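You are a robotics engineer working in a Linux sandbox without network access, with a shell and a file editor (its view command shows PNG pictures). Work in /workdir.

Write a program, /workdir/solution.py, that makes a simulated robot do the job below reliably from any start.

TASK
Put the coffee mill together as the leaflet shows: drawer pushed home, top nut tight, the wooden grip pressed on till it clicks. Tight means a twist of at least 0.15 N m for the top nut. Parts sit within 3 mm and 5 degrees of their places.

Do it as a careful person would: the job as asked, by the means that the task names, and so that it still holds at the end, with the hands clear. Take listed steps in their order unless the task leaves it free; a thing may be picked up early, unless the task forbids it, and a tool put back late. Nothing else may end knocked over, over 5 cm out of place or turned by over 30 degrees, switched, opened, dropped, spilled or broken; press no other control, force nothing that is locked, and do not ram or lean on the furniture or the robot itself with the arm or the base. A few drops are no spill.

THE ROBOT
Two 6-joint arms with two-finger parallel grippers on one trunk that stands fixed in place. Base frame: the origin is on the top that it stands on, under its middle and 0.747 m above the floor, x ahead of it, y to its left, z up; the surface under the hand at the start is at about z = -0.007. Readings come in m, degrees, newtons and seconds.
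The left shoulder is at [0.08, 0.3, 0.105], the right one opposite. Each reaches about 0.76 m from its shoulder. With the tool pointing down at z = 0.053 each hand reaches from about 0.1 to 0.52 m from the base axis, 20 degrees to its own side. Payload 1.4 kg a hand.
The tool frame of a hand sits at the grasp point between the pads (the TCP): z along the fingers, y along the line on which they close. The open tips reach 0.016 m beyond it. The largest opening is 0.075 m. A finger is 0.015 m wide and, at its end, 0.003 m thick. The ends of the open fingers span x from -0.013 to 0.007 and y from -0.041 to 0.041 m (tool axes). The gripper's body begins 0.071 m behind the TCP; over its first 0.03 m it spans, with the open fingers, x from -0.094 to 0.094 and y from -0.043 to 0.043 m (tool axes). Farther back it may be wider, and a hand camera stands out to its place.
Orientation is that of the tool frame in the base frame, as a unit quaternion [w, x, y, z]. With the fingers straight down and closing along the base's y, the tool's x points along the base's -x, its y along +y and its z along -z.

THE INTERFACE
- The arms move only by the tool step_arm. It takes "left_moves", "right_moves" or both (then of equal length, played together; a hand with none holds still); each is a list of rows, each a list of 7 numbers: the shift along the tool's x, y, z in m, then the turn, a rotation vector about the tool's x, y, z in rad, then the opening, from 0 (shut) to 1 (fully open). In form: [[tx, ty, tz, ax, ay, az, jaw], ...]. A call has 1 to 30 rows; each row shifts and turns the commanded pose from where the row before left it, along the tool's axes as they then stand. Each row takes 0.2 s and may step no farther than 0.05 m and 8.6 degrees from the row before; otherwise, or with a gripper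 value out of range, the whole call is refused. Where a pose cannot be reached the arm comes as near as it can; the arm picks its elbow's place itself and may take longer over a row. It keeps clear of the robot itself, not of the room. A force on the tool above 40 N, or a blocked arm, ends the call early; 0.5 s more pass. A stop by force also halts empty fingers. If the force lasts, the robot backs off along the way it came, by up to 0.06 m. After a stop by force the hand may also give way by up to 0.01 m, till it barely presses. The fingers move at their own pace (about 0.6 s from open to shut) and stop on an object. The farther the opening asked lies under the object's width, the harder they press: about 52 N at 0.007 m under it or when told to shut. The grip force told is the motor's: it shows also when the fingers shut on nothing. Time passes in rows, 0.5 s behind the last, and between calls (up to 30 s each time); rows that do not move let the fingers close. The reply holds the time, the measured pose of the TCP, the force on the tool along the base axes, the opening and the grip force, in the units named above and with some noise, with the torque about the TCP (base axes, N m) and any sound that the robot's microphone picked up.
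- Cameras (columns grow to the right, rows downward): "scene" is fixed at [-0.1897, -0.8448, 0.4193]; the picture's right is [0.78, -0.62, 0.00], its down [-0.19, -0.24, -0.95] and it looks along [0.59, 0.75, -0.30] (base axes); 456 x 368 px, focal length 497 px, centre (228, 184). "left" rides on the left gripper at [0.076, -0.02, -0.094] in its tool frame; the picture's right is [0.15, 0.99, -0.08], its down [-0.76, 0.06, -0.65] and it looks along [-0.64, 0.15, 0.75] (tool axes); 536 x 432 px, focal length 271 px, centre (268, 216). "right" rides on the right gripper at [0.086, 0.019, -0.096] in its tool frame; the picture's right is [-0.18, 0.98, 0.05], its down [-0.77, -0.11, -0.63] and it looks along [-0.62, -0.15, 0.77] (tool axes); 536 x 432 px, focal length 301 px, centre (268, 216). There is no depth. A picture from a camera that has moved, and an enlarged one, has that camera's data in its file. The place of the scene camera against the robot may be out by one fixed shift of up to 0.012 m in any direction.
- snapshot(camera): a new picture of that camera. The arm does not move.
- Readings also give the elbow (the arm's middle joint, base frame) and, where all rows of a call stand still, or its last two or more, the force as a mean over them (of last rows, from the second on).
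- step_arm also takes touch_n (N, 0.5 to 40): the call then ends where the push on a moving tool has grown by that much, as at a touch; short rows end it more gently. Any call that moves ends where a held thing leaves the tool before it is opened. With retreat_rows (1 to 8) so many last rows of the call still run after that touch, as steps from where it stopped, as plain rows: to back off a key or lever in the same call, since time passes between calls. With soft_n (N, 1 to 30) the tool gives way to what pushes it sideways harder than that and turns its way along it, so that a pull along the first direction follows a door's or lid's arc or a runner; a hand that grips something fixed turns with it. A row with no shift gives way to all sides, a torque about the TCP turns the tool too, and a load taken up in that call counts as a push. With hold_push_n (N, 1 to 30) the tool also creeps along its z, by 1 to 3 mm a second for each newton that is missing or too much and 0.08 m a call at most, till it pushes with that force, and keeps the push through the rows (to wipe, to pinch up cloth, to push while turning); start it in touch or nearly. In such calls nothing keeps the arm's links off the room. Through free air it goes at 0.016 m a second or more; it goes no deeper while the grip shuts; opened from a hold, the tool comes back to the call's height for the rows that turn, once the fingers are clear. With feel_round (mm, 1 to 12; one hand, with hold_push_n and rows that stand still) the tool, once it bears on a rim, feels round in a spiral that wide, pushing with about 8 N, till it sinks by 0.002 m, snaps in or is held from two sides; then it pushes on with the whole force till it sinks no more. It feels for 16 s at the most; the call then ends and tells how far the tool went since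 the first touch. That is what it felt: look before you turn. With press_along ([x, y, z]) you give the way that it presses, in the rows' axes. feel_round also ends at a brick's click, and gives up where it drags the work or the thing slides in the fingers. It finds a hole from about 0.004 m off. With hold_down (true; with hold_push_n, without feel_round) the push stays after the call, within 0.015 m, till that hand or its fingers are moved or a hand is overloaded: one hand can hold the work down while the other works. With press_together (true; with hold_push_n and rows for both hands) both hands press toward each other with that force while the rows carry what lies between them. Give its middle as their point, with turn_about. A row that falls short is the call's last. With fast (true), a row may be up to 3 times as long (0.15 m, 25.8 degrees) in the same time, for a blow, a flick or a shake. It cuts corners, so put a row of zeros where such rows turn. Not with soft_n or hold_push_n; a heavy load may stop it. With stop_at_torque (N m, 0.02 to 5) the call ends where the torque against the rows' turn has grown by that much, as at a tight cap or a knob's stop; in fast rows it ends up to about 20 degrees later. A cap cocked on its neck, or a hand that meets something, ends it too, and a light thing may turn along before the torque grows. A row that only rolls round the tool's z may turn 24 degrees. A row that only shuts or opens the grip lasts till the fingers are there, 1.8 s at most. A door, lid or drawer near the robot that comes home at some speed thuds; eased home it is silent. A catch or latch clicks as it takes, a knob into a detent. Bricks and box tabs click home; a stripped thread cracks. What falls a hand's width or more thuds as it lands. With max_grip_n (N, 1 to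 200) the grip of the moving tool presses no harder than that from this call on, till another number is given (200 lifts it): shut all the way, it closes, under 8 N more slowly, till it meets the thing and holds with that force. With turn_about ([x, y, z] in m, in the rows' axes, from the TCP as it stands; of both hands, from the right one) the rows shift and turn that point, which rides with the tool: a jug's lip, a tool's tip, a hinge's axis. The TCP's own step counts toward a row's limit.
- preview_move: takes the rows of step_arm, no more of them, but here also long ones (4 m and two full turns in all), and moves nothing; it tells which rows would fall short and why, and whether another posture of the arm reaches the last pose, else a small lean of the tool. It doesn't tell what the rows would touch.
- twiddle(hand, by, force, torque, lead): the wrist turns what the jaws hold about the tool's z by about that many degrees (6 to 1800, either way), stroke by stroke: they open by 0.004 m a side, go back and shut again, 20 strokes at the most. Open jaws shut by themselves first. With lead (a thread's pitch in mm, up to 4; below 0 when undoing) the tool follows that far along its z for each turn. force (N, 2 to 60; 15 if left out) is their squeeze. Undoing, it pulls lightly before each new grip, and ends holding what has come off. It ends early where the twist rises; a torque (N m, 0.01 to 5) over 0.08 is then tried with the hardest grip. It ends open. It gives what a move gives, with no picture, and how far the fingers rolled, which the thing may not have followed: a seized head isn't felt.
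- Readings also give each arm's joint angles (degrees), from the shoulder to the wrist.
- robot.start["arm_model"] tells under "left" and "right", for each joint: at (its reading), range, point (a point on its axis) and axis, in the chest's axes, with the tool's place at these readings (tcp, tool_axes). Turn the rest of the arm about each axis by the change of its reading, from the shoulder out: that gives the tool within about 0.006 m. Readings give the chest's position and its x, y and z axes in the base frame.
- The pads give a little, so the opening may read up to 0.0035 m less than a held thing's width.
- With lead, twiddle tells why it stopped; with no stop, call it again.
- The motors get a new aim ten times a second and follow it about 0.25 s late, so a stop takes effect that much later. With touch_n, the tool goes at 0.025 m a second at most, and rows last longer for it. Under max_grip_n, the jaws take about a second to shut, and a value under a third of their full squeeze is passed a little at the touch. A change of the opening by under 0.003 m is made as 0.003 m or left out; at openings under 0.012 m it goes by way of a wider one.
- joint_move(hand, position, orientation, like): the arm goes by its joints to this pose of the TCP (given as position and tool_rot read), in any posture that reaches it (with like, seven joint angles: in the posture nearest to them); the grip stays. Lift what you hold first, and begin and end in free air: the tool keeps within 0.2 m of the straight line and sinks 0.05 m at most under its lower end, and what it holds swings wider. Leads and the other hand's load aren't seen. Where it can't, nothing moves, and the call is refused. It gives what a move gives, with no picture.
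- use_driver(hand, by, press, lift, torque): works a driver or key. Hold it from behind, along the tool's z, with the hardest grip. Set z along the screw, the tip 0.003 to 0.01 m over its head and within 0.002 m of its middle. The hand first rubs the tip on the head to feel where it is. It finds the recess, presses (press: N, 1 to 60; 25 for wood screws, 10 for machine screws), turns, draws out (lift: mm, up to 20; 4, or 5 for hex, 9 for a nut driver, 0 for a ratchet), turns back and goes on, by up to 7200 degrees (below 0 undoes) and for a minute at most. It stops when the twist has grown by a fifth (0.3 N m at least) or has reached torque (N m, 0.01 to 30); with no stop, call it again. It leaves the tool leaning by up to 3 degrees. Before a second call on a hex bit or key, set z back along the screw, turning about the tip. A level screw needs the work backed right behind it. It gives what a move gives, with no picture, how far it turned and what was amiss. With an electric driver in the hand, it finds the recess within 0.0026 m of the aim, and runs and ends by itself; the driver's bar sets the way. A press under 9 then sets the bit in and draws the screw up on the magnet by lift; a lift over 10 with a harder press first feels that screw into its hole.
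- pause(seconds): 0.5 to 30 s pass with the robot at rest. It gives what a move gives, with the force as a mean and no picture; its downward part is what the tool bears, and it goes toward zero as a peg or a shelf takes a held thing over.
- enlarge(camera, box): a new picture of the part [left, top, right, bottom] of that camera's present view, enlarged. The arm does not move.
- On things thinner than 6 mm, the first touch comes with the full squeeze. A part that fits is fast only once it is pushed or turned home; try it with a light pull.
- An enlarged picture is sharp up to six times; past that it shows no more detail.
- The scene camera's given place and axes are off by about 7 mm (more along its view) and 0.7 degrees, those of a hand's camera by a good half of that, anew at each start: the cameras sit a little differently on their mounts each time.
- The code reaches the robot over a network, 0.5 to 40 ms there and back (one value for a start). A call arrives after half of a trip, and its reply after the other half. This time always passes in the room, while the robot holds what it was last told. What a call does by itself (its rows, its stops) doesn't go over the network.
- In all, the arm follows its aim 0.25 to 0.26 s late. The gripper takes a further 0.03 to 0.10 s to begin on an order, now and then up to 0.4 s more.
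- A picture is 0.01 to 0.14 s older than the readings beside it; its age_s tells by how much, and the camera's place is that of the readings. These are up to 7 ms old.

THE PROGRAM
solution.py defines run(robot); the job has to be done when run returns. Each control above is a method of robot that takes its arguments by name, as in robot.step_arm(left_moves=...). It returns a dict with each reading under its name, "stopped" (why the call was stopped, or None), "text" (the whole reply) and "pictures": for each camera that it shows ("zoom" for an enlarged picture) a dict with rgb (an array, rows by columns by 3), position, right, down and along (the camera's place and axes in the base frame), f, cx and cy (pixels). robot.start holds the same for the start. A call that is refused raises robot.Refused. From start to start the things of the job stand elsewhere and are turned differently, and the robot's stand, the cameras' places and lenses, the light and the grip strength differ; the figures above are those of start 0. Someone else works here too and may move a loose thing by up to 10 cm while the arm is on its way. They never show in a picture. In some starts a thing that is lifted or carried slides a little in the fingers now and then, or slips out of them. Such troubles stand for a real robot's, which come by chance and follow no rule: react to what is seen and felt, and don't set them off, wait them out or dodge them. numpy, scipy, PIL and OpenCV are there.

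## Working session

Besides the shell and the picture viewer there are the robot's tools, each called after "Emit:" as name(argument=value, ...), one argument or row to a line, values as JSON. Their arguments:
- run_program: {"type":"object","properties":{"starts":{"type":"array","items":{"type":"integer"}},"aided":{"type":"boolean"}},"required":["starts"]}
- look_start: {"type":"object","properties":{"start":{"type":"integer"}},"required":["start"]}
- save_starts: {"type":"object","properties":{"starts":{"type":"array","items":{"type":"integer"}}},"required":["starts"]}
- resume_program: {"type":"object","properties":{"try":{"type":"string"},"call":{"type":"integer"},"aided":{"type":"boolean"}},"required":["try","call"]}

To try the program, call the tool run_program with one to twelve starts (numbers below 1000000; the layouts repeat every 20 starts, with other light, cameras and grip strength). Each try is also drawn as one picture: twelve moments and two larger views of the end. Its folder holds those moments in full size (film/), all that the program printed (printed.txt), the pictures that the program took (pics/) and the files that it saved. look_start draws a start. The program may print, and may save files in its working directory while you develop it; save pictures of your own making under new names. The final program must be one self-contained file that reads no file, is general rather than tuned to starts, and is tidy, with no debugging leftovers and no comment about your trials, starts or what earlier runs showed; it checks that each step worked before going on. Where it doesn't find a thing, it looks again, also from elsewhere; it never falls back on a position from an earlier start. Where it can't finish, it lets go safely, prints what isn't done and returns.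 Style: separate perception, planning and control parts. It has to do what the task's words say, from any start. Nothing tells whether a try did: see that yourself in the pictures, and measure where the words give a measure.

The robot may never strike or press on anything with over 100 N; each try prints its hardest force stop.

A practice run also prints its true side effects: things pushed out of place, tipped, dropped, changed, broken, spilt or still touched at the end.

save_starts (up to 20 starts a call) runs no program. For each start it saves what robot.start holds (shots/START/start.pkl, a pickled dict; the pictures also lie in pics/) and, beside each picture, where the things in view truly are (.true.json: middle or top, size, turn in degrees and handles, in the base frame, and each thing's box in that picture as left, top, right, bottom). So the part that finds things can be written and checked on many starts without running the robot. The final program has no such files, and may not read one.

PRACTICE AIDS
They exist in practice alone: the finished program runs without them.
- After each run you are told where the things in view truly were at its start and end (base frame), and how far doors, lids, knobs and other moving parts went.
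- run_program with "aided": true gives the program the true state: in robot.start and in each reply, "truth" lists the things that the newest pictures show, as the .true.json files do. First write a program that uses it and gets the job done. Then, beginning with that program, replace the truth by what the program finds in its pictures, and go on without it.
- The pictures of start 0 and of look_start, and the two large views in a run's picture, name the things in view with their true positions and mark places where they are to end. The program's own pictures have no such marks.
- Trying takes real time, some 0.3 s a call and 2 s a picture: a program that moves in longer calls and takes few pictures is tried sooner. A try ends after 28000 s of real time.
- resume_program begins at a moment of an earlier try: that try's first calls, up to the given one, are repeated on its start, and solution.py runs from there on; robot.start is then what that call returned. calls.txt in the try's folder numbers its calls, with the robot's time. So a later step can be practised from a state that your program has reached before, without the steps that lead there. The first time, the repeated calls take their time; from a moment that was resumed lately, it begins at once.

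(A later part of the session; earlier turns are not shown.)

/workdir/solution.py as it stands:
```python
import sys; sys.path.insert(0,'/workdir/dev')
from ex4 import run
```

```bash
cd /workdir && cat src/30_calibration.py src/32_fit.py
```

```text
# ---------------------------------------------------------------------------
# Perception: pictures and self-calibration
# ---------------------------------------------------------------------------

SAG = np.array([0, 0.04, 0.04, 0.33, 1.1, 1.5]) * DEG  # per N m of gravity torque
BACKLASH = np.array([0.17, 0.03, 0.03, 0.04, 0.06, 0.06]) * DEG
JOINT_NOISE = np.array([0.08, 0.04, 0.04, 0.05, 0.06, 0.06]) * DEG
CALIBRATION_SPREAD = np.r_[np.array([0.5, 0.7, 0.7, 2, 2, 2]) * DEG, [4 * MM] * 3, [0.4 * DEG] * 3]


@dataclass
class Calibration:
    """What turns an arm's motor readings into the true poses of its tool and camera."""
    side: str
    told_mount: np.ndarray
    errors: np.ndarray = field(default_factory=lambda: np.zeros(12))

    @property
    def mount(self):
        return self.told_mount @ from_twist(self.errors[6:])

    def joints(self, read, play):
        return read + self.errors[:6] + SAG * gravity_torques(self.side, read) - BACKLASH * play


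class View:
    """One hand camera picture, with the arm's state when it was taken."""

    def __init__(self, picture, calibration, read, play, gap):
        self.rgb = np.ascontiguousarray(picture["rgb"])
        self.f = picture["f"]
        self.centre = np.array([picture["cx"], picture["cy"]]) - 0.5
        self.size = np.array(self.rgb.shape[1::-1])
        self.side, self.calibration = calibration.side, calibration
        self.read, self.play, self.gap = read.copy(), play.copy(), gap
        self.cache = {}
        self.locate()

    def locate(self, joint_error=0.0):
        self.q = self.calibration.joints(self.read, self.play) + joint_error
        self.tool = tool_pose(self.side, self.q)
        self.pose = self.tool @ self.calibration.mount

    def project(self, points):
        """Pixels and depths of base-frame points."""
        local = apply(inverse(self.pose), points)
        return local[..., :2] / np.maximum(local[..., 2:], 1e-3) * self.f + self.centre, local[..., 2]

    def contains(self, pixels, margin=0):
        return np.all((pixels >= margin) & (pixels <= self.size - 1 - margin), -1)

    def open_area(self, margin=8 * MM):
        """Mask of the pixels that the camera's own gripper doesn't cover."""
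        mask = np.full(self.rgb.shape[:2], 255, np.uint8)
        for body in gripper_bodies(self.tool, self.gap)[:3]:
            pixels, _ = self.project(apply(body.pose, np.vstack([s.corners for s in body.shape.solids])))
            hull = cv2.convexHull(np.clip(pixels, -2e4, 2e4).astype(np.int32))
            cv2.fillConvexPoly(mask, hull, 0)
            cv2.polylines(mask, [hull], True, 0, max(1, int(2 * margin / 0.12 * self.f)))
        return mask


def find_features(view):
    """Viewing rays (camera axes, z = 1) and descriptors of a picture's SIFT points."""
    grey = cv2.cvtColor(view.rgb, cv2.COLOR_RGB2GRAY)
    sift = cv2.SIFT_create(900, contrastThreshold=0.02, enable_precise_upscale=True)
    points, descriptors = sift.detectAndCompute(grey, view.open_area())
    if len(points) < 5:
        return np.zeros((0, 3)), np.zeros((0, 128), np.float32)
    rays = (np.array([p.pt for p in points]) - view.centre) / view.f
    return np.c_[rays, np.ones(len(rays))], np.sqrt(descriptors / descriptors.sum(1, keepdims=True))


def match_features(descriptors):
    """Index pairs of distinctive mutual matches, counted through all pictures."""
    first = np.cumsum([0] + [len(d) for d in descriptors])
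    pairs = [np.zeros((0, 2), int)]
    for i, j in itertools.combinations(range(len(descriptors)), 2):
        if len(descriptors[i]) and len(descriptors[j]):
            distance = 1 - descriptors[i] @ descriptors[j].T
            rows, best = np.arange(len(distance)), distance.argmin(1)
            mutual, nearest = distance.argmin(0)[best] == rows, distance[rows, best]
            distance[rows, best] = 1
            good = mutual & (nearest < 0.62 * distance.min(1))
            if good.sum() >= 8:
                pairs.append(np.c_[rows[good] + first[i], best[good] + first[j]])
    return np.vstack(pairs)


def camera_jacobians(views):
    """Each camera's shift and turn (base axes) per calibration error of the two arms."""
    out = np.zeros((len(views), 6, 24))
    for row, view in zip(out, views):
        at = 12 * list(SIDES).index(view.side)
        row[:, at:at + 6] = jacobian(view.side, view.q, view.pose[:3, 3])
        row[:, at + 6:at + 12] = np.kron(np.eye(2), view.pose[:3, :3])
    return out


def set_errors(views, errors, joint_errors):
    for view, joint_error in zip(views, joint_errors):
        view.calibration.errors = errors.reshape(2, 12)[list(SIDES).index(view.side)].copy()
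        view.locate(joint_error)
    return np.array([view.pose for view in views])


def align_rays(views, errors, owner, rays, pairs, tolerances):
    """Adjusts the errors till matched rays meet; also returns the matches that do."""
    prior = 1 / np.tile(CALIBRATION_SPREAD, 2) ** 2
    i, j = owner[pairs.T]
    for tolerance in tolerances:
        poses = set_errors(views, errors, np.zeros((len(views), 6)))
        world = unit(np.einsum("nij,nj->ni", poses[owner, :3, :3], rays))
        a, b = world[pairs.T]
        base = poses[j, :3, 3] - poses[i, :3, 3]
        normal = np.cross(a, b)
        size = np.hypot(norm(np.cross(base, a), axis=1), norm(np.cross(base, b), axis=1)) + 0.02
        miss = (base * normal).sum(1) / size
        depth = np.stack([(np.cross(base, r) * normal).sum(1) for r in (a, b)]) / ((normal ** 2).sum(1) + 1e-9)
        ahead = (depth.min(0) > 0.08) | ((a * b).sum(1) > 0.99)
        moves = camera_jacobians(views)
        slope = (np.einsum("ni,nij->nj", np.c_[-normal, np.cross(a, np.cross(b, base))], moves[i])
                 + np.einsum("ni,nij->nj", np.c_[normal, np.cross(b, np.cross(base, a))], moves[j])) / size[:, None]
        weight = 0.1 * ahead / (tolerance * (1 + (miss / tolerance) ** 2)) ** 2
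        errors = errors - np.linalg.solve(slope.T * weight @ slope + np.diag(prior),
                                          slope.T @ (weight * miss) + prior * errors)
    return errors, pairs[ahead & (np.abs(miss) < 1.5 * tolerance)]


def triangulate(poses, owner, rays, pairs):
    """Joins matches into points; returns them, the features that see them and each one's point."""
    graph = sparse.coo_matrix((np.ones(len(pairs)), tuple(pairs.T)), (len(rays), len(rays)))
    track = connected_components(graph, directed=False)[1]
    world = unit(np.einsum("nij,nj->ni", poses[owner, :3, :3], rays))
    points, features, index = [], [], []
    for label in np.flatnonzero(np.bincount(track) >= 3):
        seen = np.flatnonzero(track == label)
        while len(set(owner[seen])) >= 3:
            origins = poses[owner[seen], :3, 3]
            across = np.eye(3) - world[seen, :, None] * world[seen, None, :]
            if np.linalg.eigvalsh(across.mean(0))[0] < 0.002:
                break
            point = np.linalg.solve(across.sum(0), np.einsum("nij,nj->i", across, origins))
            miss = norm(unit(point - origins) - world[seen], axis=1)
            if miss.max() < 0.02:
                features += list(seen)
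                index += [len(points)] * len(seen)
                points.append(point)
                break
            seen = np.delete(seen, miss.argmax())
    return np.array(points).reshape(-1, 3), np.array(features, int), np.array(index, int)


def adjust_bundle(views, errors, points, owner, rays, index):
    """Refines errors, each picture's joints and the points together; returns the sound points."""
    count, rows = len(views), np.arange(2 * len(rays)).reshape(-1, 2, 1)
    state = np.r_[errors, np.zeros(6 * count)]
    prior = 1 / np.r_[np.tile(CALIBRATION_SPREAD, 2), np.tile(JOINT_NOISE, count)] ** 2
    focal = np.array([min(view.f, 600) for view in views])[owner]

    def blocks(values, columns, width):
        where = [a.ravel() for a in np.broadcast_arrays(rows, columns[:, None, :])]
        return sparse.csr_matrix((values.ravel(), where), (rows.size, width))

    for tolerance in (3, 2, 1.4, 1, 0.7, 0.5, 0.5, 0.5):
        poses = set_errors(views, state[:24], state[24:].reshape(-1, 6))[owner]
        reach = points[index] - poses[:, :3, 3]
        local = np.einsum("nji,nj->ni", poses[:, :3, :3], reach)
        seen = local[:, :2] / local[:, 2:]
        pixels_off = norm(seen - rays[:, :2], axis=1) * focal
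        weight = focal / tolerance / np.hypot(1, pixels_off / tolerance)
        by_point = np.swapaxes(poses[:, :3, :2] - poses[:, :3, 2:3] * seen[:, None, :], 1, 2)
        by_point *= (weight / local[:, 2])[:, None, None]
        by_errors = np.concatenate([-by_point, np.cross(by_point, reach[:, None])], 2) @ camera_jacobians(views)[owner]
        by_joints = by_errors[..., :6] + by_errors[..., 12:18]
        columns = np.c_[np.tile(np.arange(24), (len(rays), 1)), 24 + 6 * owner[:, None] + np.arange(6)]
        a = blocks(np.concatenate([by_errors, by_joints], 2), columns, len(state))
        b = blocks(by_point, 3 * index[:, None] + np.arange(3), points.size)
        miss = ((seen - rays[:, :2]) * weight[:, None]).ravel()
        firmness = np.tile(np.eye(3), (len(points), 1, 1))
        np.add.at(firmness, index, np.swapaxes(by_point, 1, 2) @ by_point)
        spread = np.linalg.inv(firmness)
        loose = sparse.bsr_matrix((spread, np.arange(len(points)), np.arange(len(points) + 1)))
        link = (b.T @ a).toarray()
        step = -np.linalg.solve((a.T @ a).toarray() + np.diag(prior) - link.T @ (loose @ link),
                                a.T @ miss + prior * state - link.T @ (loose @ (b.T @ miss)))
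        points = points - (loose @ (b.T @ miss + link @ step)).reshape(-1, 3)
        state = state + step
    set_errors(views, state[:24], state[24:].reshape(-1, 6))
    dbg("bundle", len(points), "px", np.median(pixels_off), "per view", np.bincount(owner, minlength=count), "noise", state[24:].reshape(-1, 6).std(0) / DEG)  #DBG
    sound = np.bincount(index, pixels_off < 1.2, len(points)) >= 3
    return points[sound & (np.trace(spread, axis1=1, axis2=2) < (5 * MM) ** 2)]


def calibrate(views):
    """Finds both arms' joint offsets and camera mounts from overlapping pictures.

    Returns the points of the room that were triangulated on the way.
    """
    for view in views:
        if "features" not in view.cache:
            view.cache["features"] = find_features(view)
    rays, descriptors = zip(*(view.cache["features"] for view in views))
    owner = np.repeat(np.arange(len(views)), [len(r) for r in rays])
    rays = np.vstack(rays)
    errors, pairs = align_rays(views, np.zeros(24), owner, rays, match_features(descriptors),
                               np.geomspace(0.06, 0.004, 20))
    points, features, index = triangulate(np.array([view.pose for view in views]), owner, rays, pairs)
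    if len(points) < 30:
        raise Trouble("too little texture in view to calibrate the arms")
    return adjust_bundle(views, errors, points, owner[features], rays[features], index)
# ---------------------------------------------------------------------------
# Perception: fitting shape models to the edges in pictures
# ---------------------------------------------------------------------------

def spread(across, up, tip, yaw):
    """Standard deviations of a pose, from mm and degrees."""
    return np.array([across * MM, across * MM, up * MM, tip * DEG, tip * DEG, yaw * DEG])


CAMERA_SPREAD = spread(0.8, 0.8, 0.12, 0.12)


def sample(image, pixels):
    """The image's values at (rows, columns, 2) pixel positions; zero outside it."""
    return cv2.remap(image, pixels.astype(np.float32), None, cv2.INTER_LINEAR)


def gradients(view):
    """The picture's gradient tensor (xx, xy, yy) over brightness and colour, in units of its grain."""
    if "gradients" not in view.cache:
        red, green, blue = np.log(view.rgb.astype(np.float32) + 25).transpose(2, 0, 1)
        tensor = 0
        for channel, blur, floor in (((red + green + blue) / 3, 0.8, 0.0045), (red - blue, 1.1, 0.003),
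                                     (green - (red + blue) / 2, 1.1, 0.002)):
            smooth = cv2.GaussianBlur(channel, (0, 0), blur)
            dx, dy = (cv2.Scharr(smooth, cv2.CV_32F, k, 1 - k, scale=1 / 32) for k in (1, 0))
            grain = max(1.3 * float(np.percentile(np.hypot(dx, dy)[::3, ::3], 30)), floor)
            tensor = tensor + np.dstack([dx * dx, dx * dy, dy * dy]) / grain ** 2
        view.cache["gradients"] = tensor
    return view.cache["gradients"]


def edge_strength(view, pixels, normals):
    """How clearly the picture changes across, and not along, an edge."""
    xx, xy, yy = sample(gradients(view), pixels).transpose(2, 0, 1)
    nx, ny = normals.T[:, :, None].astype(np.float32)
    across = np.maximum(xx * nx * nx + 2 * xy * nx * ny + yy * ny * ny, 0)
    return np.maximum(np.sqrt(across) - 1.5 * np.sqrt(np.maximum(xx + yy - across, 0)) - 1, 0)


@dataclass
class Outline:
    """The visible edge samples of one body in one picture."""
    rows: np.ndarray
    points: np.ndarray
    pixels: np.ndarray
    normals: np.ndarray
    slopes: np.ndarray  # pixels along the normal per metre that the point moves
    weights: np.ndarray


def outline(body, view, blockers=(), limit=400):
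    edges = body.shape.edges
    sight = apply(inverse(body.pose), view.pose[:3, 3]) / body.scale - edges[:, :3]
    first, second = (np.einsum("ij,ij->i", edges[:, k:k + 3], sight) > 0 for k in (6, 9))
    rows = np.flatnonzero((first != second) | (first & second & (edges[:, 12] > 0)))
    edges, rim = edges[rows], (first != second)[rows]
    outward = unit(edges[:, 6:9] + edges[:, 9:12])
    sideways = unit(np.cross(edges[:, 3:6], sight[rows]))
    outward[rim] = (sideways * np.sign((sideways * outward).sum(1, keepdims=True)))[rim]
    points = apply(body.pose, (edges[:, :3] + edges[:, 13:] * outward) * body.scale)
    pixels, depth = view.project(points)
    keep = np.flatnonzero(view.contains(pixels, 3) & (depth > 0.02))
    keep = keep[::1 + len(keep) // (2 * limit)]
    for blocker in (body, *(b for b in blockers if b is not body)):
        probes = points[keep] + 0.3 * MM * outward[keep] @ body.pose[:3, :3].T
        keep = keep[~blocker.hides(probes, view.pose[:3, 3])]
    points, pixels = points[keep], pixels[keep]
    ahead, _ = view.project(points + 1e-4 * edges[keep, 3:6] @ body.pose[:3, :3].T)
    normals = unit(ahead - pixels)[:, ::-1] * [1, -1]
    local = np.c_[normals * view.f, -((pixels - view.centre) * normals).sum(1)] / depth[keep, None]
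    weights = np.where(rim, 1.0, np.where(edges[:, 13] > 0, 0.15, 0.7))[keep]
    return Outline(rows[keep], points, pixels, normals, local @ view.pose[:3, :3].T, weights)


@dataclass(eq=False)
class Freedom:
    """Bodies or views that may move together, about a pivot, within a spread (base axes)."""
    members: list
    spread: np.ndarray
    pivot: np.ndarray = None

    def __post_init__(self):
        self.pivot = np.array(self.members[0].pose[:3, 3] if self.pivot is None else self.pivot)

    def move(self, twist):
        motion = shift(self.pivot) @ from_twist(twist) @ shift(-self.pivot)
        self.pivot = self.pivot + twist[:3]
        for member in self.members:
            member.pose = motion @ member.pose


def camera_freedoms(views, size=CAMERA_SPREAD):
    """One freedom for each standpoint from which the views were taken."""
    groups = {}
    for view in views:
        groups.setdefault((view.side, view.read.tobytes()), []).append(view)
    return [Freedom(group, size) for group in groups.values()]


class Fit:
    """Moves bodies and cameras within their freedoms till the models' edges lie on the pictures'."""

    def __init__(self, bodies, views, freedoms, blockers=(), scale_spread=0.0):
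        self.bodies, self.views, self.freedoms, self.blockers = bodies, views, freedoms, list(blockers)
        self.spread = np.concatenate([f.spread for f in freedoms] + [[scale_spread]])
        self.state = np.zeros(len(self.spread))  # in units of the spread
        self.variance = np.eye(len(self.spread))
        self.random = np.random.default_rng(0)

    def run(self, search=True):
        if search:
            self.measure(None)
            self.move(self.search())
        for tolerances in ((4, 3, 2, 2), (1.5, 1, 1, 1)):
            self.measure(3 * tolerances[0])
            self.move(self.settle(tolerances))
        dbg_fit(self)  #DBG
        return self

    def measure(self, reach):
        """Reads the edge strength along each sample's normal, and how each freedom moves the sample."""
        self.outlines, slopes = [], []
        for view in self.views:
            hand = gripper_bodies(view.pose @ inverse(view.calibration.mount), view.gap)[:3]
            for body in self.bodies:
                line = outline(body, view, self.bodies + self.blockers + [b for b in hand if b.shape is not body.shape])
                columns = [np.c_[line.slopes, np.cross(line.points - f.pivot, line.slopes)]
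                           * ((body in f.members) - (view in f.members)) for f in self.freedoms]
                growth = (line.slopes * (line.points - body.pose[:3, 3])).sum(1, keepdims=True)
                if len(line.points):
                    self.outlines.append((body, view, line))
                    slopes.append(np.hstack(columns + [growth]) * self.spread)
        if not slopes:
            raise Trouble("the thing looked for isn't in view")
        self.slopes = np.vstack(slopes)
        self.weights = np.concatenate([line.weights for _, _, line in self.outlines])
        per_metre = np.concatenate([norm(line.slopes, axis=1) for _, _, line in self.outlines])
        self.blur = np.hypot(0.6, 0.17 * MM * per_metre)  # pixels by which a right match may be off
        wanted = 2.7 * np.percentile(norm(self.slopes, axis=1), 90) if reach is None else reach * self.blur.max()
        self.reach = int(np.clip(wanted, 4, 110))
        steps = np.arange(-self.reach, self.reach + 1)[:, None]
        self.strength = np.vstack([edge_strength(view, line.pixels[:, None] + steps * line.normals[:, None],
                                                 line.normals) for _, view, line in self.outlines])

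    def search(self):
        """A particle search over all freedoms, from coarse to fine."""
        pick = np.sort(self.random.permutation(len(self.slopes))[:450])
        slopes, strength = self.slopes[pick].astype(np.float32), self.strength[pick]
        merit = strength / (strength + 3) * self.weights[pick, None].astype(np.float32)
        blur = self.blur[pick]
        values, axes = np.linalg.eigh((slopes / blur[:, None]).T @ (slopes / blur[:, None]) / len(pick))
        particles = self.random.normal(size=(900, len(self.state))) * self.random.uniform(0.2, 1.3, (900, 1))
        start = (np.arange(len(pick)) * merit.shape[1]).astype(np.int32)
        for width in np.geomspace(max(0.45 * np.sqrt(values.sum()), 1.5), 1.2, 9):
            field_ = np.zeros_like(merit)
            sizes = np.round(width * blur).astype(int)
            for size in np.unique(sizes):
                wide = ndimage.maximum_filter1d(merit[sizes == size], size + 1, axis=1)
                field_[sizes == size] = ndimage.uniform_filter1d(wide, 2 * size + 1, axis=1)
            field_[:, [0, -1]] = field_.mean(1, keepdims=True)
            at = np.clip(particles.astype(np.float32) @ slopes.T + (self.reach + 0.5), 0, 2 * self.reach)
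            score = 160 * field_.ravel()[at.astype(np.int32) + start].mean(1) - 0.5 * (particles ** 2).sum(1)
            best = particles[np.argsort(-score)[:40]]
            jitter = np.minimum(0.35, 0.45 * width / np.sqrt(np.maximum(values, 1e-9)))
            noise = self.random.normal(size=(560, len(jitter))) * self.random.uniform(0.2, 1, (560, 1)) * jitter
            particles = np.vstack([best, best[(40 * self.random.random(560) ** 2).astype(int)] + noise @ axes.T])
            particles -= particles @ axes[:, values < 1e-3] @ axes[:, values < 1e-3].T
        return best[0]

    def settle(self, tolerances):
        """Robust least squares on the nearest clear edge of each sample."""
        left, here, right = self.strength[:, :-2], self.strength[:, 1:-1], self.strength[:, 2:]
        merit = np.where((here > left) & (here >= right), here / (here + 3), 0)
        offsets = np.arange(1 - self.reach, self.reach) + np.clip(
            0.5 * (right - left) / np.maximum(2 * here - left - right, 1e-6), -0.5, 0.5)
        rows, step = np.arange(len(merit)), np.zeros(len(self.state))
        for tolerance in tolerances:
            miss = (offsets - (self.slopes @ step)[:, None]) / (tolerance * self.blur[:, None])
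            likely = merit / (1 + 0.5 * miss ** 2) ** 2
            best = likely.argmax(1)
            weight = 0.5 * self.weights * likely[rows, best] / (tolerance * self.blur) ** 2
            self.variance = np.linalg.inv(self.slopes.T * weight @ self.slopes + np.eye(len(step)))
            step = self.variance @ (self.slopes.T @ (weight * offsets[rows, best]) - self.state)
        self.misses = offsets[rows, best] - self.slopes @ step
        self.hits = np.minimum(2 * merit[rows, best], 1) * (np.abs(self.misses) < 1.6 * self.blur)
        return step

    def move(self, step):
        self.state += step
        change = step * self.spread
        for k, freedom in enumerate(self.freedoms):
            freedom.move(change[6 * k:6 * k + 6])
        for body in self.bodies:
            body.scale *= 1 + change[-1]

    def support(self, body=None, views=None):
        """The share of a body's visible edges that the pictures confirm."""
        chosen = np.concatenate([np.full(len(line.points), body in (None, b) and (views is None or v in views))
                                 for b, v, line in self.outlines])
        return (self.hits * self.weights)[chosen].sum() / (self.weights[chosen].sum() + 4)
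```

```bash
cd /workdir && cat build.py py && cat dev/ex4.py dev/logs.py dev/draw.py dev/kin.py && cat tmp/d.py tmp/f.py tmp/mont.py tmp/ortho.py; ls runs tmp
```

```text
"""build.py -> dev/lib.py (with #DBG lines); build.py final -> solution.py without them."""
import glob,sys,re
text='\n\n'.join(open(f).read().rstrip('\n')+'\n' for f in sorted(glob.glob('/workdir/src/*.py')))
open('/workdir/dev/lib.py','w').write(text+'\n\ndef dbg(*a,**k): pass\n\n\ndef dbg_fit(*a,**k): pass\n\n\ndef dbg_state(*a,**k): pass\n')
if sys.argv[1:]==['final']:
    open('/workdir/solution.py','w').write(''.join(l for l in text.splitlines(True) if '#DBG' not in l))
#!/bin/bash
PYTHONPATH=/workdir/dev:$PYTHONPATH exec python3 "$@"
import pickle,sys
from lib import *
from kin import read_T,read_q
SURVEY=np.array([[0,0,80,75,0,0],[40, -25, 100, 80, 15, 80], [35, -25, 110, 80, -50, 100], [5, -10, 105, 75, -40, 105], [5, -30, 115, 75, -60, 100], [-50, -20, 65, 80, -30, 105], [-65, -20, 110, 75, -60, 75], [-25,-10,95,45,0,0],[60, -15, 95, 75, 10, -65], [50, -20, 75, 80, -5, -105], [45, -35, 110, 75, -5, -110], [55, -30, 105, 80, 20, -90], [40, -10, 95, 75, 40, -95], [50, 15, 70, 75, 45, -105], [40, -5, 45, 75, 60, -105], [-5, 10, 75, 80, 50, -100], [-5, -15, 90, 80, 60, -100], [-20, -35, 110, 75, 50, -100], [-25, -25, 100, 80, 15, -105], [15, -35, 120, 80, 30, -105], [50, -35, 125, 65, 60, -90], [45, 0, 100, 40, 50, -100]])*DEG
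def run(robot):
    log=[('start',{},robot.start)]
    def call(n,tag=None,**k):
        r=getattr(robot,n)(**k); r['tag']=tag; log.append((n,k,r)); return r
    st=robot.start
    cmd={h:read_T(h,st) for h in SIDES}
    def goq(qs,jaw=0,tag=None,rest=1):
        n=1
        while True:
            s=np.linspace(0,1,n+1); s=s*s*(3-2*s); R={}
            for h,q in qs.items():
                q0=joints_for(h,cmd[h]); Ts=tool_pose(h,q0+(q-q0)*s[:,None])
                R[h]=[[*to_twist(inverse(A)@B),jaw] for A,B in zip(Ts,Ts[1:])]+[[0,0,0,0,0,0,jaw]]*rest
            a=np.concatenate(list(R.values()))
            if norm(a[:,:3],axis=1).max()<0.049 and norm(a[:,3:6],axis=1).max()<8.5*DEG: break
            n+=1
        for i in range(0,n+rest,30):
            r=call('step_arm',tag,**{h+'_moves':[[float(x) for x in w] for w in R[h][i:i+30]] for h in qs})
            if r['stopped'] or 'reach' in r['text']: print(r['stopped'],[l for l in r['text'].split('\n') if 'reach' in l])
        for h in qs: cmd[h]=tool_pose(h,qs[h])
        return r
    goq({h:joints_for(h,lifted(cmd[h],0.035)@turn(1,-4*DEG)) for h in SIDES},jaw=1,rest=0)
    for k,q in enumerate(SURVEY):
        goq({'left':q,'right':q*[-1,1,1,1,-1,-1]},jaw=int(k<2),tag='survey')
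        for h in SIDES: call('snapshot','survey',camera=h)
    pickle.dump(log,open('log.pkl','wb'))
import sys,pickle,time; sys.path.insert(0,'/workdir/dev')
import lib
from lib import *
from kin import read_T,read_q,cam_T
np.set_printoptions(precision=2,suppress=True,linewidth=200)
def load(run):
    log=pickle.load(open(f'/workdir/runs/{run}/log.pkl','rb')); st=log[0][2]; V=[]
    cal={h:Calibration(h,inverse(read_T(h,st))@cam_T(st['pictures'][h])) for h in SIDES}
    rd=lambda h,r:(joints_for(h,read_T(h,r))+read_q(h,r))/2
    q={h:rd(h,st) for h in SIDES}; play={h:np.zeros(6) for h in SIDES}; gap={h:.075 for h in SIDES}; truth={}
    for h in SIDES: V.append(View(st['pictures'][h],cal[h],q[h],play[h],gap[h])); V[-1].tag='start'
    for n,k,r in log:
        for t in r.get('truth',[]): truth.setdefault(t['name'] if t['name'] not in('tube cap','leaflet') else (t['name'],*t['centre']),t)
        if n=='step_arm':
            for h in SIDES:
                new=rd(h,r); play[h]=np.clip(play[h]+(new-q[h])/BACKLASH*(abs(new-q[h])>.2*DEG),-1,1); q[h]=new; gap[h]=r[h+'_grip_width']
        if n in('snapshot','enlarge') and k['camera'] in SIDES:
            h=k['camera']; V.append(View(r['pictures'][h if n=='snapshot' else 'zoom'],cal[h],q[h],play[h],gap[h])); V[-1].tag=r.get('tag'); V[-1].zoom=n=='enlarge'
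    return V,cal,truth,log
import cv2,numpy as np
def overlay(fit,view,k=1,gam=.7,crop=False):
    im=(255*(view.rgb/255)**gam).astype(np.uint8); im=cv2.resize(im,None,fx=k,fy=k,interpolation=cv2.INTER_CUBIC); i=0; allp=[]
    for b,v,l in fit.outlines:
        n=len(l.points)
        if v is view:
            import lib
            e=b.shape.edges
            st=getattr(fit,'last',None)
            px=l.pixels+l.normals*((fit.slopes[i:i+n]@st)[:,None] if st is not None else 0); allp.append(px)
            for p,h in zip((px+.5)*k-.5,fit.hits[i:i+n]): cv2.circle(im,(int(p[0]*16),int(p[1]*16)),14,(0,255,0) if h>.5 else (255,0,255),-1,cv2.LINE_AA,4)
        i+=n
    if crop and allp:
        p=np.vstack(allp)*k; a=np.maximum(p.min(0)-15,0).astype(int); b=(p.max(0)+15).astype(int); im=im[a[1]:b[1],a[0]:b[0]]
    return im
def pack(ims,W=1900):
    rows=[[]]
    for i in ims:
        if rows[-1] and sum(j.shape[1] for j in rows[-1])+i.shape[1]>W: rows.append([])
        rows[-1].append(i)
    out=[]
    for r in rows:
        h=max(i.shape[0] for i in r); out.append(np.hstack([np.pad(i,((0,h-i.shape[0]),(0,0),(0,0))) for i in r]))
    W=max(a.shape[1] for a in out)
    return np.vstack([np.pad(a,((0,0),(0,W-a.shape[1]),(0,0))) for a in out])
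def patch(lib):
    old=lib.Fit.move
    def move(self,step): self.last=step; old(self,step)
    lib.Fit.move=move
import numpy as np
from scipy.spatial.transform import Rotation
D=np.pi/180
SIDE={'left':1.0,'right':-1.0}
def rx(a): c,s=np.cos(a),np.sin(a); return np.array([[1,0,0],[0,c,-s],[0,s,c]])
def ry(a): c,s=np.cos(a),np.sin(a); return np.array([[c,0,s],[0,1,0],[-s,0,c]])
def rz(a): c,s=np.cos(a),np.sin(a); return np.array([[c,-s,0],[s,c,0],[0,0,1]])
def pose(R=None,p=(0,0,0)):
    T=np.eye(4); T[:3,3]=p
    if R is not None: T[:3,:3]=R
    return T
def inv(T): return pose(T[:3,:3].T,-T[:3,:3].T@T[:3,3])
def rotvec(R): return Rotation.from_matrix(R).as_rotvec()
def rot(v): return Rotation.from_rotvec(v).as_matrix()
UP,FORE,BEND,WR,TOOL=0.264,np.hypot(.245,.06),np.arctan2(.06,.245),0.074,np.array([0.044,0,0.1663])
LO=np.array([-148,-88,2,-88,-88,-118])*D; HI=np.array([148,118,175,88,88,118])*D
def fk(h,q):
    B=rz(q[0]); e=lambda a:np.array([np.sin(a),0,np.cos(a)])
    ph=q[1]+q[2]+q[3]
    W=np.array([0.06,0.3*SIDE[h],0.105])+B@(np.array([0.02,0,0])+UP*e(q[1])+FORE*e(q[1]+q[2]-BEND)+WR*e(ph))
    R=B@ry(ph)@rx(q[4])@rz(q[5])
    return pose(R,W+R@TOOL)
def ik(h,T):
    R=T[:3,:3]; W=T[:3,3]-R@TOOL-np.array([0.06,0.3*SIDE[h],0.105])
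    a=np.arctan2(W[1],W[0]); M=rz(-a)@R
    ph=np.arctan2(M[0,2],M[2,2])%(2*np.pi); a5=-np.arcsin(np.clip(M[1,2],-1,1)); a6=np.arctan2(M[1,0],M[1,1])
    r=np.hypot(W[0],W[1])-0.02-WR*np.sin(ph); z=W[2]-WR*np.cos(ph)
    c=(r*r+z*z-UP**2-FORE**2)/(2*UP*FORE)
    if abs(c)>1: return None
    b=np.arccos(c); q2=np.arctan2(r,z)-np.arctan2(FORE*np.sin(b),UP+FORE*c); q3=b+BEND
    return np.array([a,q2,q3,ph-q2-q3,a5,a6])
def ok(q,m=3): return q is not None and np.all(q>LO+m*D) and np.all(q<HI-m*D)
def read_q(h,r):
    j=np.array(r[h+'_joint angles']); s=-SIDE[h]
    return np.array([s*j[0],j[1],j[3],j[4],s*(j[5]-90),s*j[6]])*D
def read_T(h,r):
    w,x,y,z=r[h+'_tool_rot']; return pose(Rotation.from_quat([x,y,z,w]).as_matrix(),r[h+'_position'])
def cam_T(p): return pose(Rotation.from_matrix(np.column_stack([p['right'],p['down'],p['along']])).as_matrix(),p['position'])
def jac(h,q):
    T=fk(h,q); J=np.zeros((6,6))
    for i in range(6):
        d=q.copy(); d[i]+=1e-5; U=fk(h,d); J[:3,i]=(U[:3,3]-T[:3,3])/1e-5; J[3:,i]=rotvec(U[:3,:3]@T[:3,:3].T)/1e-5
    return J
from logs import *
lib.dbg=print
for run in sys.argv[1:]:
    V,cal,truth,log=load(run); t=time.time(); P=calibrate([v for v in V if not getattr(v,'zoom',0)]); print(run,len(P),'%.1fs'%(time.time()-t))
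    for h in SIDES: e=cal[h].errors; print('  ',h,e[:6]/DEG,e[6:9]/MM,e[9:]/DEG)
    for v in V: v.cache={}
    pickle.dump((V,cal,truth,P),open(f'tmp/cal_{run}.pkl','wb'))
from logs import *
import draw; draw.patch(lib)
sys.path.insert(0,'tmp'); from ortho import start6
NAMES={'mill':'mill body','drawer':'mill drawer','holder':'burr holder','shaft':'burr shaft','ring':'ring burr','hopper':'copper hopper','lid':'hopper lid','collar':'thrust collar','crank':'crank','nut':'top nut','grip':'crank grip'}
def truth_body(n,truth,off=(0,0,0)):
    t=truth[NAMES[n]]; s=truth['burr shaft']['size'][2]/.14; sh=SHAPES[n]
    T=shift(np.array(t['centre'])+off)@turn(2,t['yaw']*DEG)
    if n=='grip': T=T@turn(2,(90+18)*DEG)@turn(1,77*DEG)
    return Body(sh,T@shift(-(sh.low+sh.high)/2*s),s)
if __name__=='__main__':
    V,cal,truth=start6(); ims=[]; out={}
    for n in (sys.argv[1:] or NAMES):
        tags={'mill':['mill body','seat'],'shaft':['burr shaft','tip','cone'],'holder':['burr shaft','cone']}.get(n,[NAMES[n]])
        vs=[v for v in V if v.tag in tags and v.zoom]
        for v in vs: v.locate()
        b=truth_body(n,truth,(0.003,0.006,-0.005)); p0=truth_body(n,truth).pose; t=time.time()
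        F=Fit([b],vs,[Freedom([b],spread(4,2.5,.3 if n!='grip' else 5,2 if n!='grip' else 10),b.corners().mean(0))]+camera_freedoms(vs)).run()
        print(n,'%.2fs'%(time.time()-t),'support %.2f'%F.support(),'at',p0[:2,3],'off',(b.pose[:3,3]-p0[:3,3])/MM,to_twist(b.pose@inverse(p0))[3:]/DEG)
        ims+=[draw.overlay(F,v,.7) for v in (vs[1:] if n not in('shaft','mill','holder') else vs[2::2])]; out[n]=(b.pose,[v.pose for v in vs])
    cv2.imwrite('tmp/m.png',draw.pack(ims)[...,::-1])
import sys
from PIL import Image, ImageDraw
import os
out=sys.argv[1]; cols=int(sys.argv[2]); fs=sys.argv[3:]
sc=float(os.environ.get('SC',1))
ims=[Image.open(f).convert('RGB') for f in fs]
if sc!=1: ims=[i.resize((int(i.width*sc),int(i.height*sc)),Image.LANCZOS) for i in ims]
g=float(os.environ.get('GAM',1))
if g!=1: ims=[i.point(lambda v:255*(v/255)**g) for i in ims]
w=max(i.width for i in ims); h=max(i.height for i in ims)
M=Image.new('RGB',(w*cols,h*((len(ims)+cols-1)//cols)))
for k,(i,f) in enumerate(zip(ims,fs)):
    ImageDraw.Draw(i).text((3,3),os.path.basename(f)[:-4],fill='yellow'); M.paste(i,((k%cols)*w,(k//cols)*h))
M.save(out)
from logs import *
def ortho(v,T,x0,x1,y0,y1,k,g=5):
    xs=np.arange(x0,x1,1/k); ys=np.arange(y1,y0,-1/k); X,Y=np.meshgrid(xs,ys)
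    uv,_=v.project(apply(T,np.c_[X.ravel(),Y.ravel(),0*X.ravel()]*MM)); uv=uv.reshape(*X.shape,2).astype(np.float32)
    im=cv2.remap(v.rgb,uv,None,cv2.INTER_CUBIC); im=(255*(im/255)**.65).astype(np.uint8); o=im.copy()
    for x in range(int(np.ceil(x0/g)*g),int(x1),g):
        cv2.line(o,(int((x-x0)*k),0),(int((x-x0)*k),9999),(0,0,255) if x%(2*g) else (255,0,0))
        if x%(2*g)==0: cv2.putText(im,str(x),(int((x-x0)*k)+1,10),0,.35,(0,0,0)); cv2.putText(o,str(x),(int((x-x0)*k)+1,10),0,.35,(0,0,0))
    for y in range(int(np.ceil(y0/g)*g),int(y1),g):
        cv2.line(o,(0,int((y1-y)*k)),(9999,int((y1-y)*k)),(0,0,255) if y%(2*g) else (255,0,0))
        if y%(2*g)==0: cv2.putText(im,str(y),(0,int((y1-y)*k)-1),0,.35,(0,0,0)); cv2.putText(o,str(y),(0,int((y1-y)*k)-1),0,.35,(0,0,0))
    return cv2.addWeighted(im,.75,o,.25,0)
def pack(ims,W=1900):
    rows=[[]]
    for i in ims:
        if sum(j.shape[1] for j in rows[-1])+i.shape[1]>W: rows.append([])
        rows[-1].append(i)
    out=[]
    for r in rows:
        h=max(i.shape[0] for i in r); a=np.hstack([np.pad(i,((0,h-i.shape[0]),(0,0),(0,0))) for i in r]); out.append(np.pad(a,((0,0),(0,W-a.shape[1]),(0,0))))
    return np.vstack(out)
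def start6():
    V,cal,truth,log=load('006_start6'); _,c2,_,_=pickle.load(open('tmp/cal_005_start6.pkl','rb'))
    for h in SIDES: cal[h].errors=c2[h].errors
    for v in V: v.locate()
    return V,cal,truth
if __name__=='__main__':
    V,cal,truth=start6(); Z=lambda n:[v for v in V if v.tag==n and v.zoom]
    def side(v,n):
        t=truth[n]; c=np.r_[t['centre'][:2],t['foot_top_z'][0]]; return shift(c)@turn(2,heading(v.pose[:3,3]-c)+np.pi/2)@turn(0,np.pi/2)
    def top(n,z): t=truth[n]; return shift([*t['centre'][:2],-.001+z*MM])@turn(2,t['yaw']*DEG)
    ims=[]
    for n,tag,box,k in [('copper hopper',None,(-48,48,-12,80),5),('hopper lid',None,(-48,48,-20,35),5),('burr shaft','tip',(-12,12,105,148),10),('burr shaft','cone',(-20,20,10,58),9),('ring burr',None,(-32,32,-10,32),7),('top nut',None,(-16,16,-8,26),9),('thrust collar',None,(-18,18,-8,20),9)]:
        v=Z(tag or n)[2]; ims.append(ortho(v,side(v,n),*box,k))
    ims.append(ortho(Z('crank grip')[0],top('crank grip',12),-22,22,-22,22,8))
    ims.append(ortho(Z('ring burr')[0],top('ring burr',21),-32,32,-25,25,6))
    ims.append(ortho(Z('crank')[0],top('crank',11),-58,58,-18,18,6))
    ims.append(ortho(Z('mill drawer')[0],top('mill drawer',35)@turn(2,np.pi/2),-65,65,-36,36,4.5))
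    ims.append(ortho(Z('seat')[0],top('mill body',103),-32,32,-32,32,6))
    cv2.imwrite('tmp/m.png',pack(ims)[...,::-1])
    for n,t in truth.items(): print(n,t['size'],t['foot_top_z']) if isinstance(n,str) else 0
runs:
002_start1
003_start2
004_start2
005_start2
005_start6
006_start6
008_start13
009_start1
009_start13
009_start16
009_start6
009_start8
009_start9

tmp:
a.py
b.py
ba_005_start2.pkl
ba_005_start6.pkl
c.py
cal_005_start6.pkl
cal_006_start6.pkl
cal_009_start1.pkl
cal_009_start13.pkl
cal_009_start16.pkl
cal_009_start6.pkl
cal_009_start8.pkl
cal_009_start9.pkl
d.py
e.py
f.py
m.png
m2.png
mont.py
ortho.py
scenes0.png
scenes1.png
sv.py
```

View /workdir/start0/pics/000_scene.png

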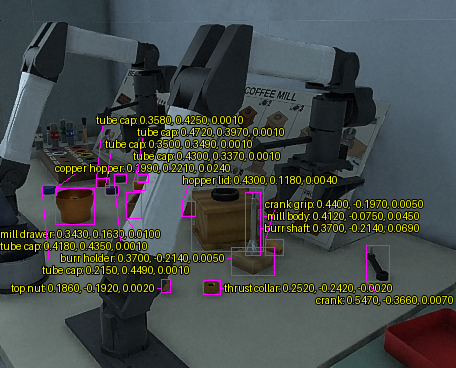

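```bash
cd /workdir && python3 build.py && ./py tmp/f.py && ls pics | head -30
```

```text
mill 0.33s support 0.68 at [ 0.41 -0.06] off [-0.9  10.41 -2.56] [-0.    1.02  1.52]
drawer 0.12s support 0.61 at [0.33 0.08] off [-6.91  6.76 -1.8 ] [-0.58  0.23  1.28]
holder 0.15s support 0.90 at [ 0.44 -0.18] off [-0.02 10.48 -2.65] [0.11 0.54 1.19]
shaft 0.31s support 0.62 at [ 0.44 -0.18] off [ 1.34 11.4  -1.54] [ 0.35  0.29 -0.26]
ring 0.12s support 0.78 at [ 0.29 -0.12] off [-1.13  6.28  0.1 ] [0.09 0.5  1.2 ]
hopper 0.17s support 0.41 at [0.42 0.23] off [-9.99  9.84 -2.41] [-0.18  0.4  -0.46]
lid 0.11s support 0.65 at [0.43 0.08] off [-7.62  9.62  3.29] [ 0.09  0.78 -0.07]
collar 0.10s support 0.86 at [ 0.23 -0.13] off [-0.38  4.94  1.96] [0.32 0.4  0.41]
crank 0.13s support 0.71 at [ 0.38 -0.28] off [ 3.5  10.17 -1.75] [0.06 0.21 1.72]
nut 0.11s support 0.59 at [ 0.2  -0.23] off [ 2.11  4.23 -1.1 ] [0.02 0.15 0.09]
grip 0.10s support 0.75 at [ 0.12 -0.15] off [-0.91  3.42  1.17] [ 3.94 -0.96  1.48]
```

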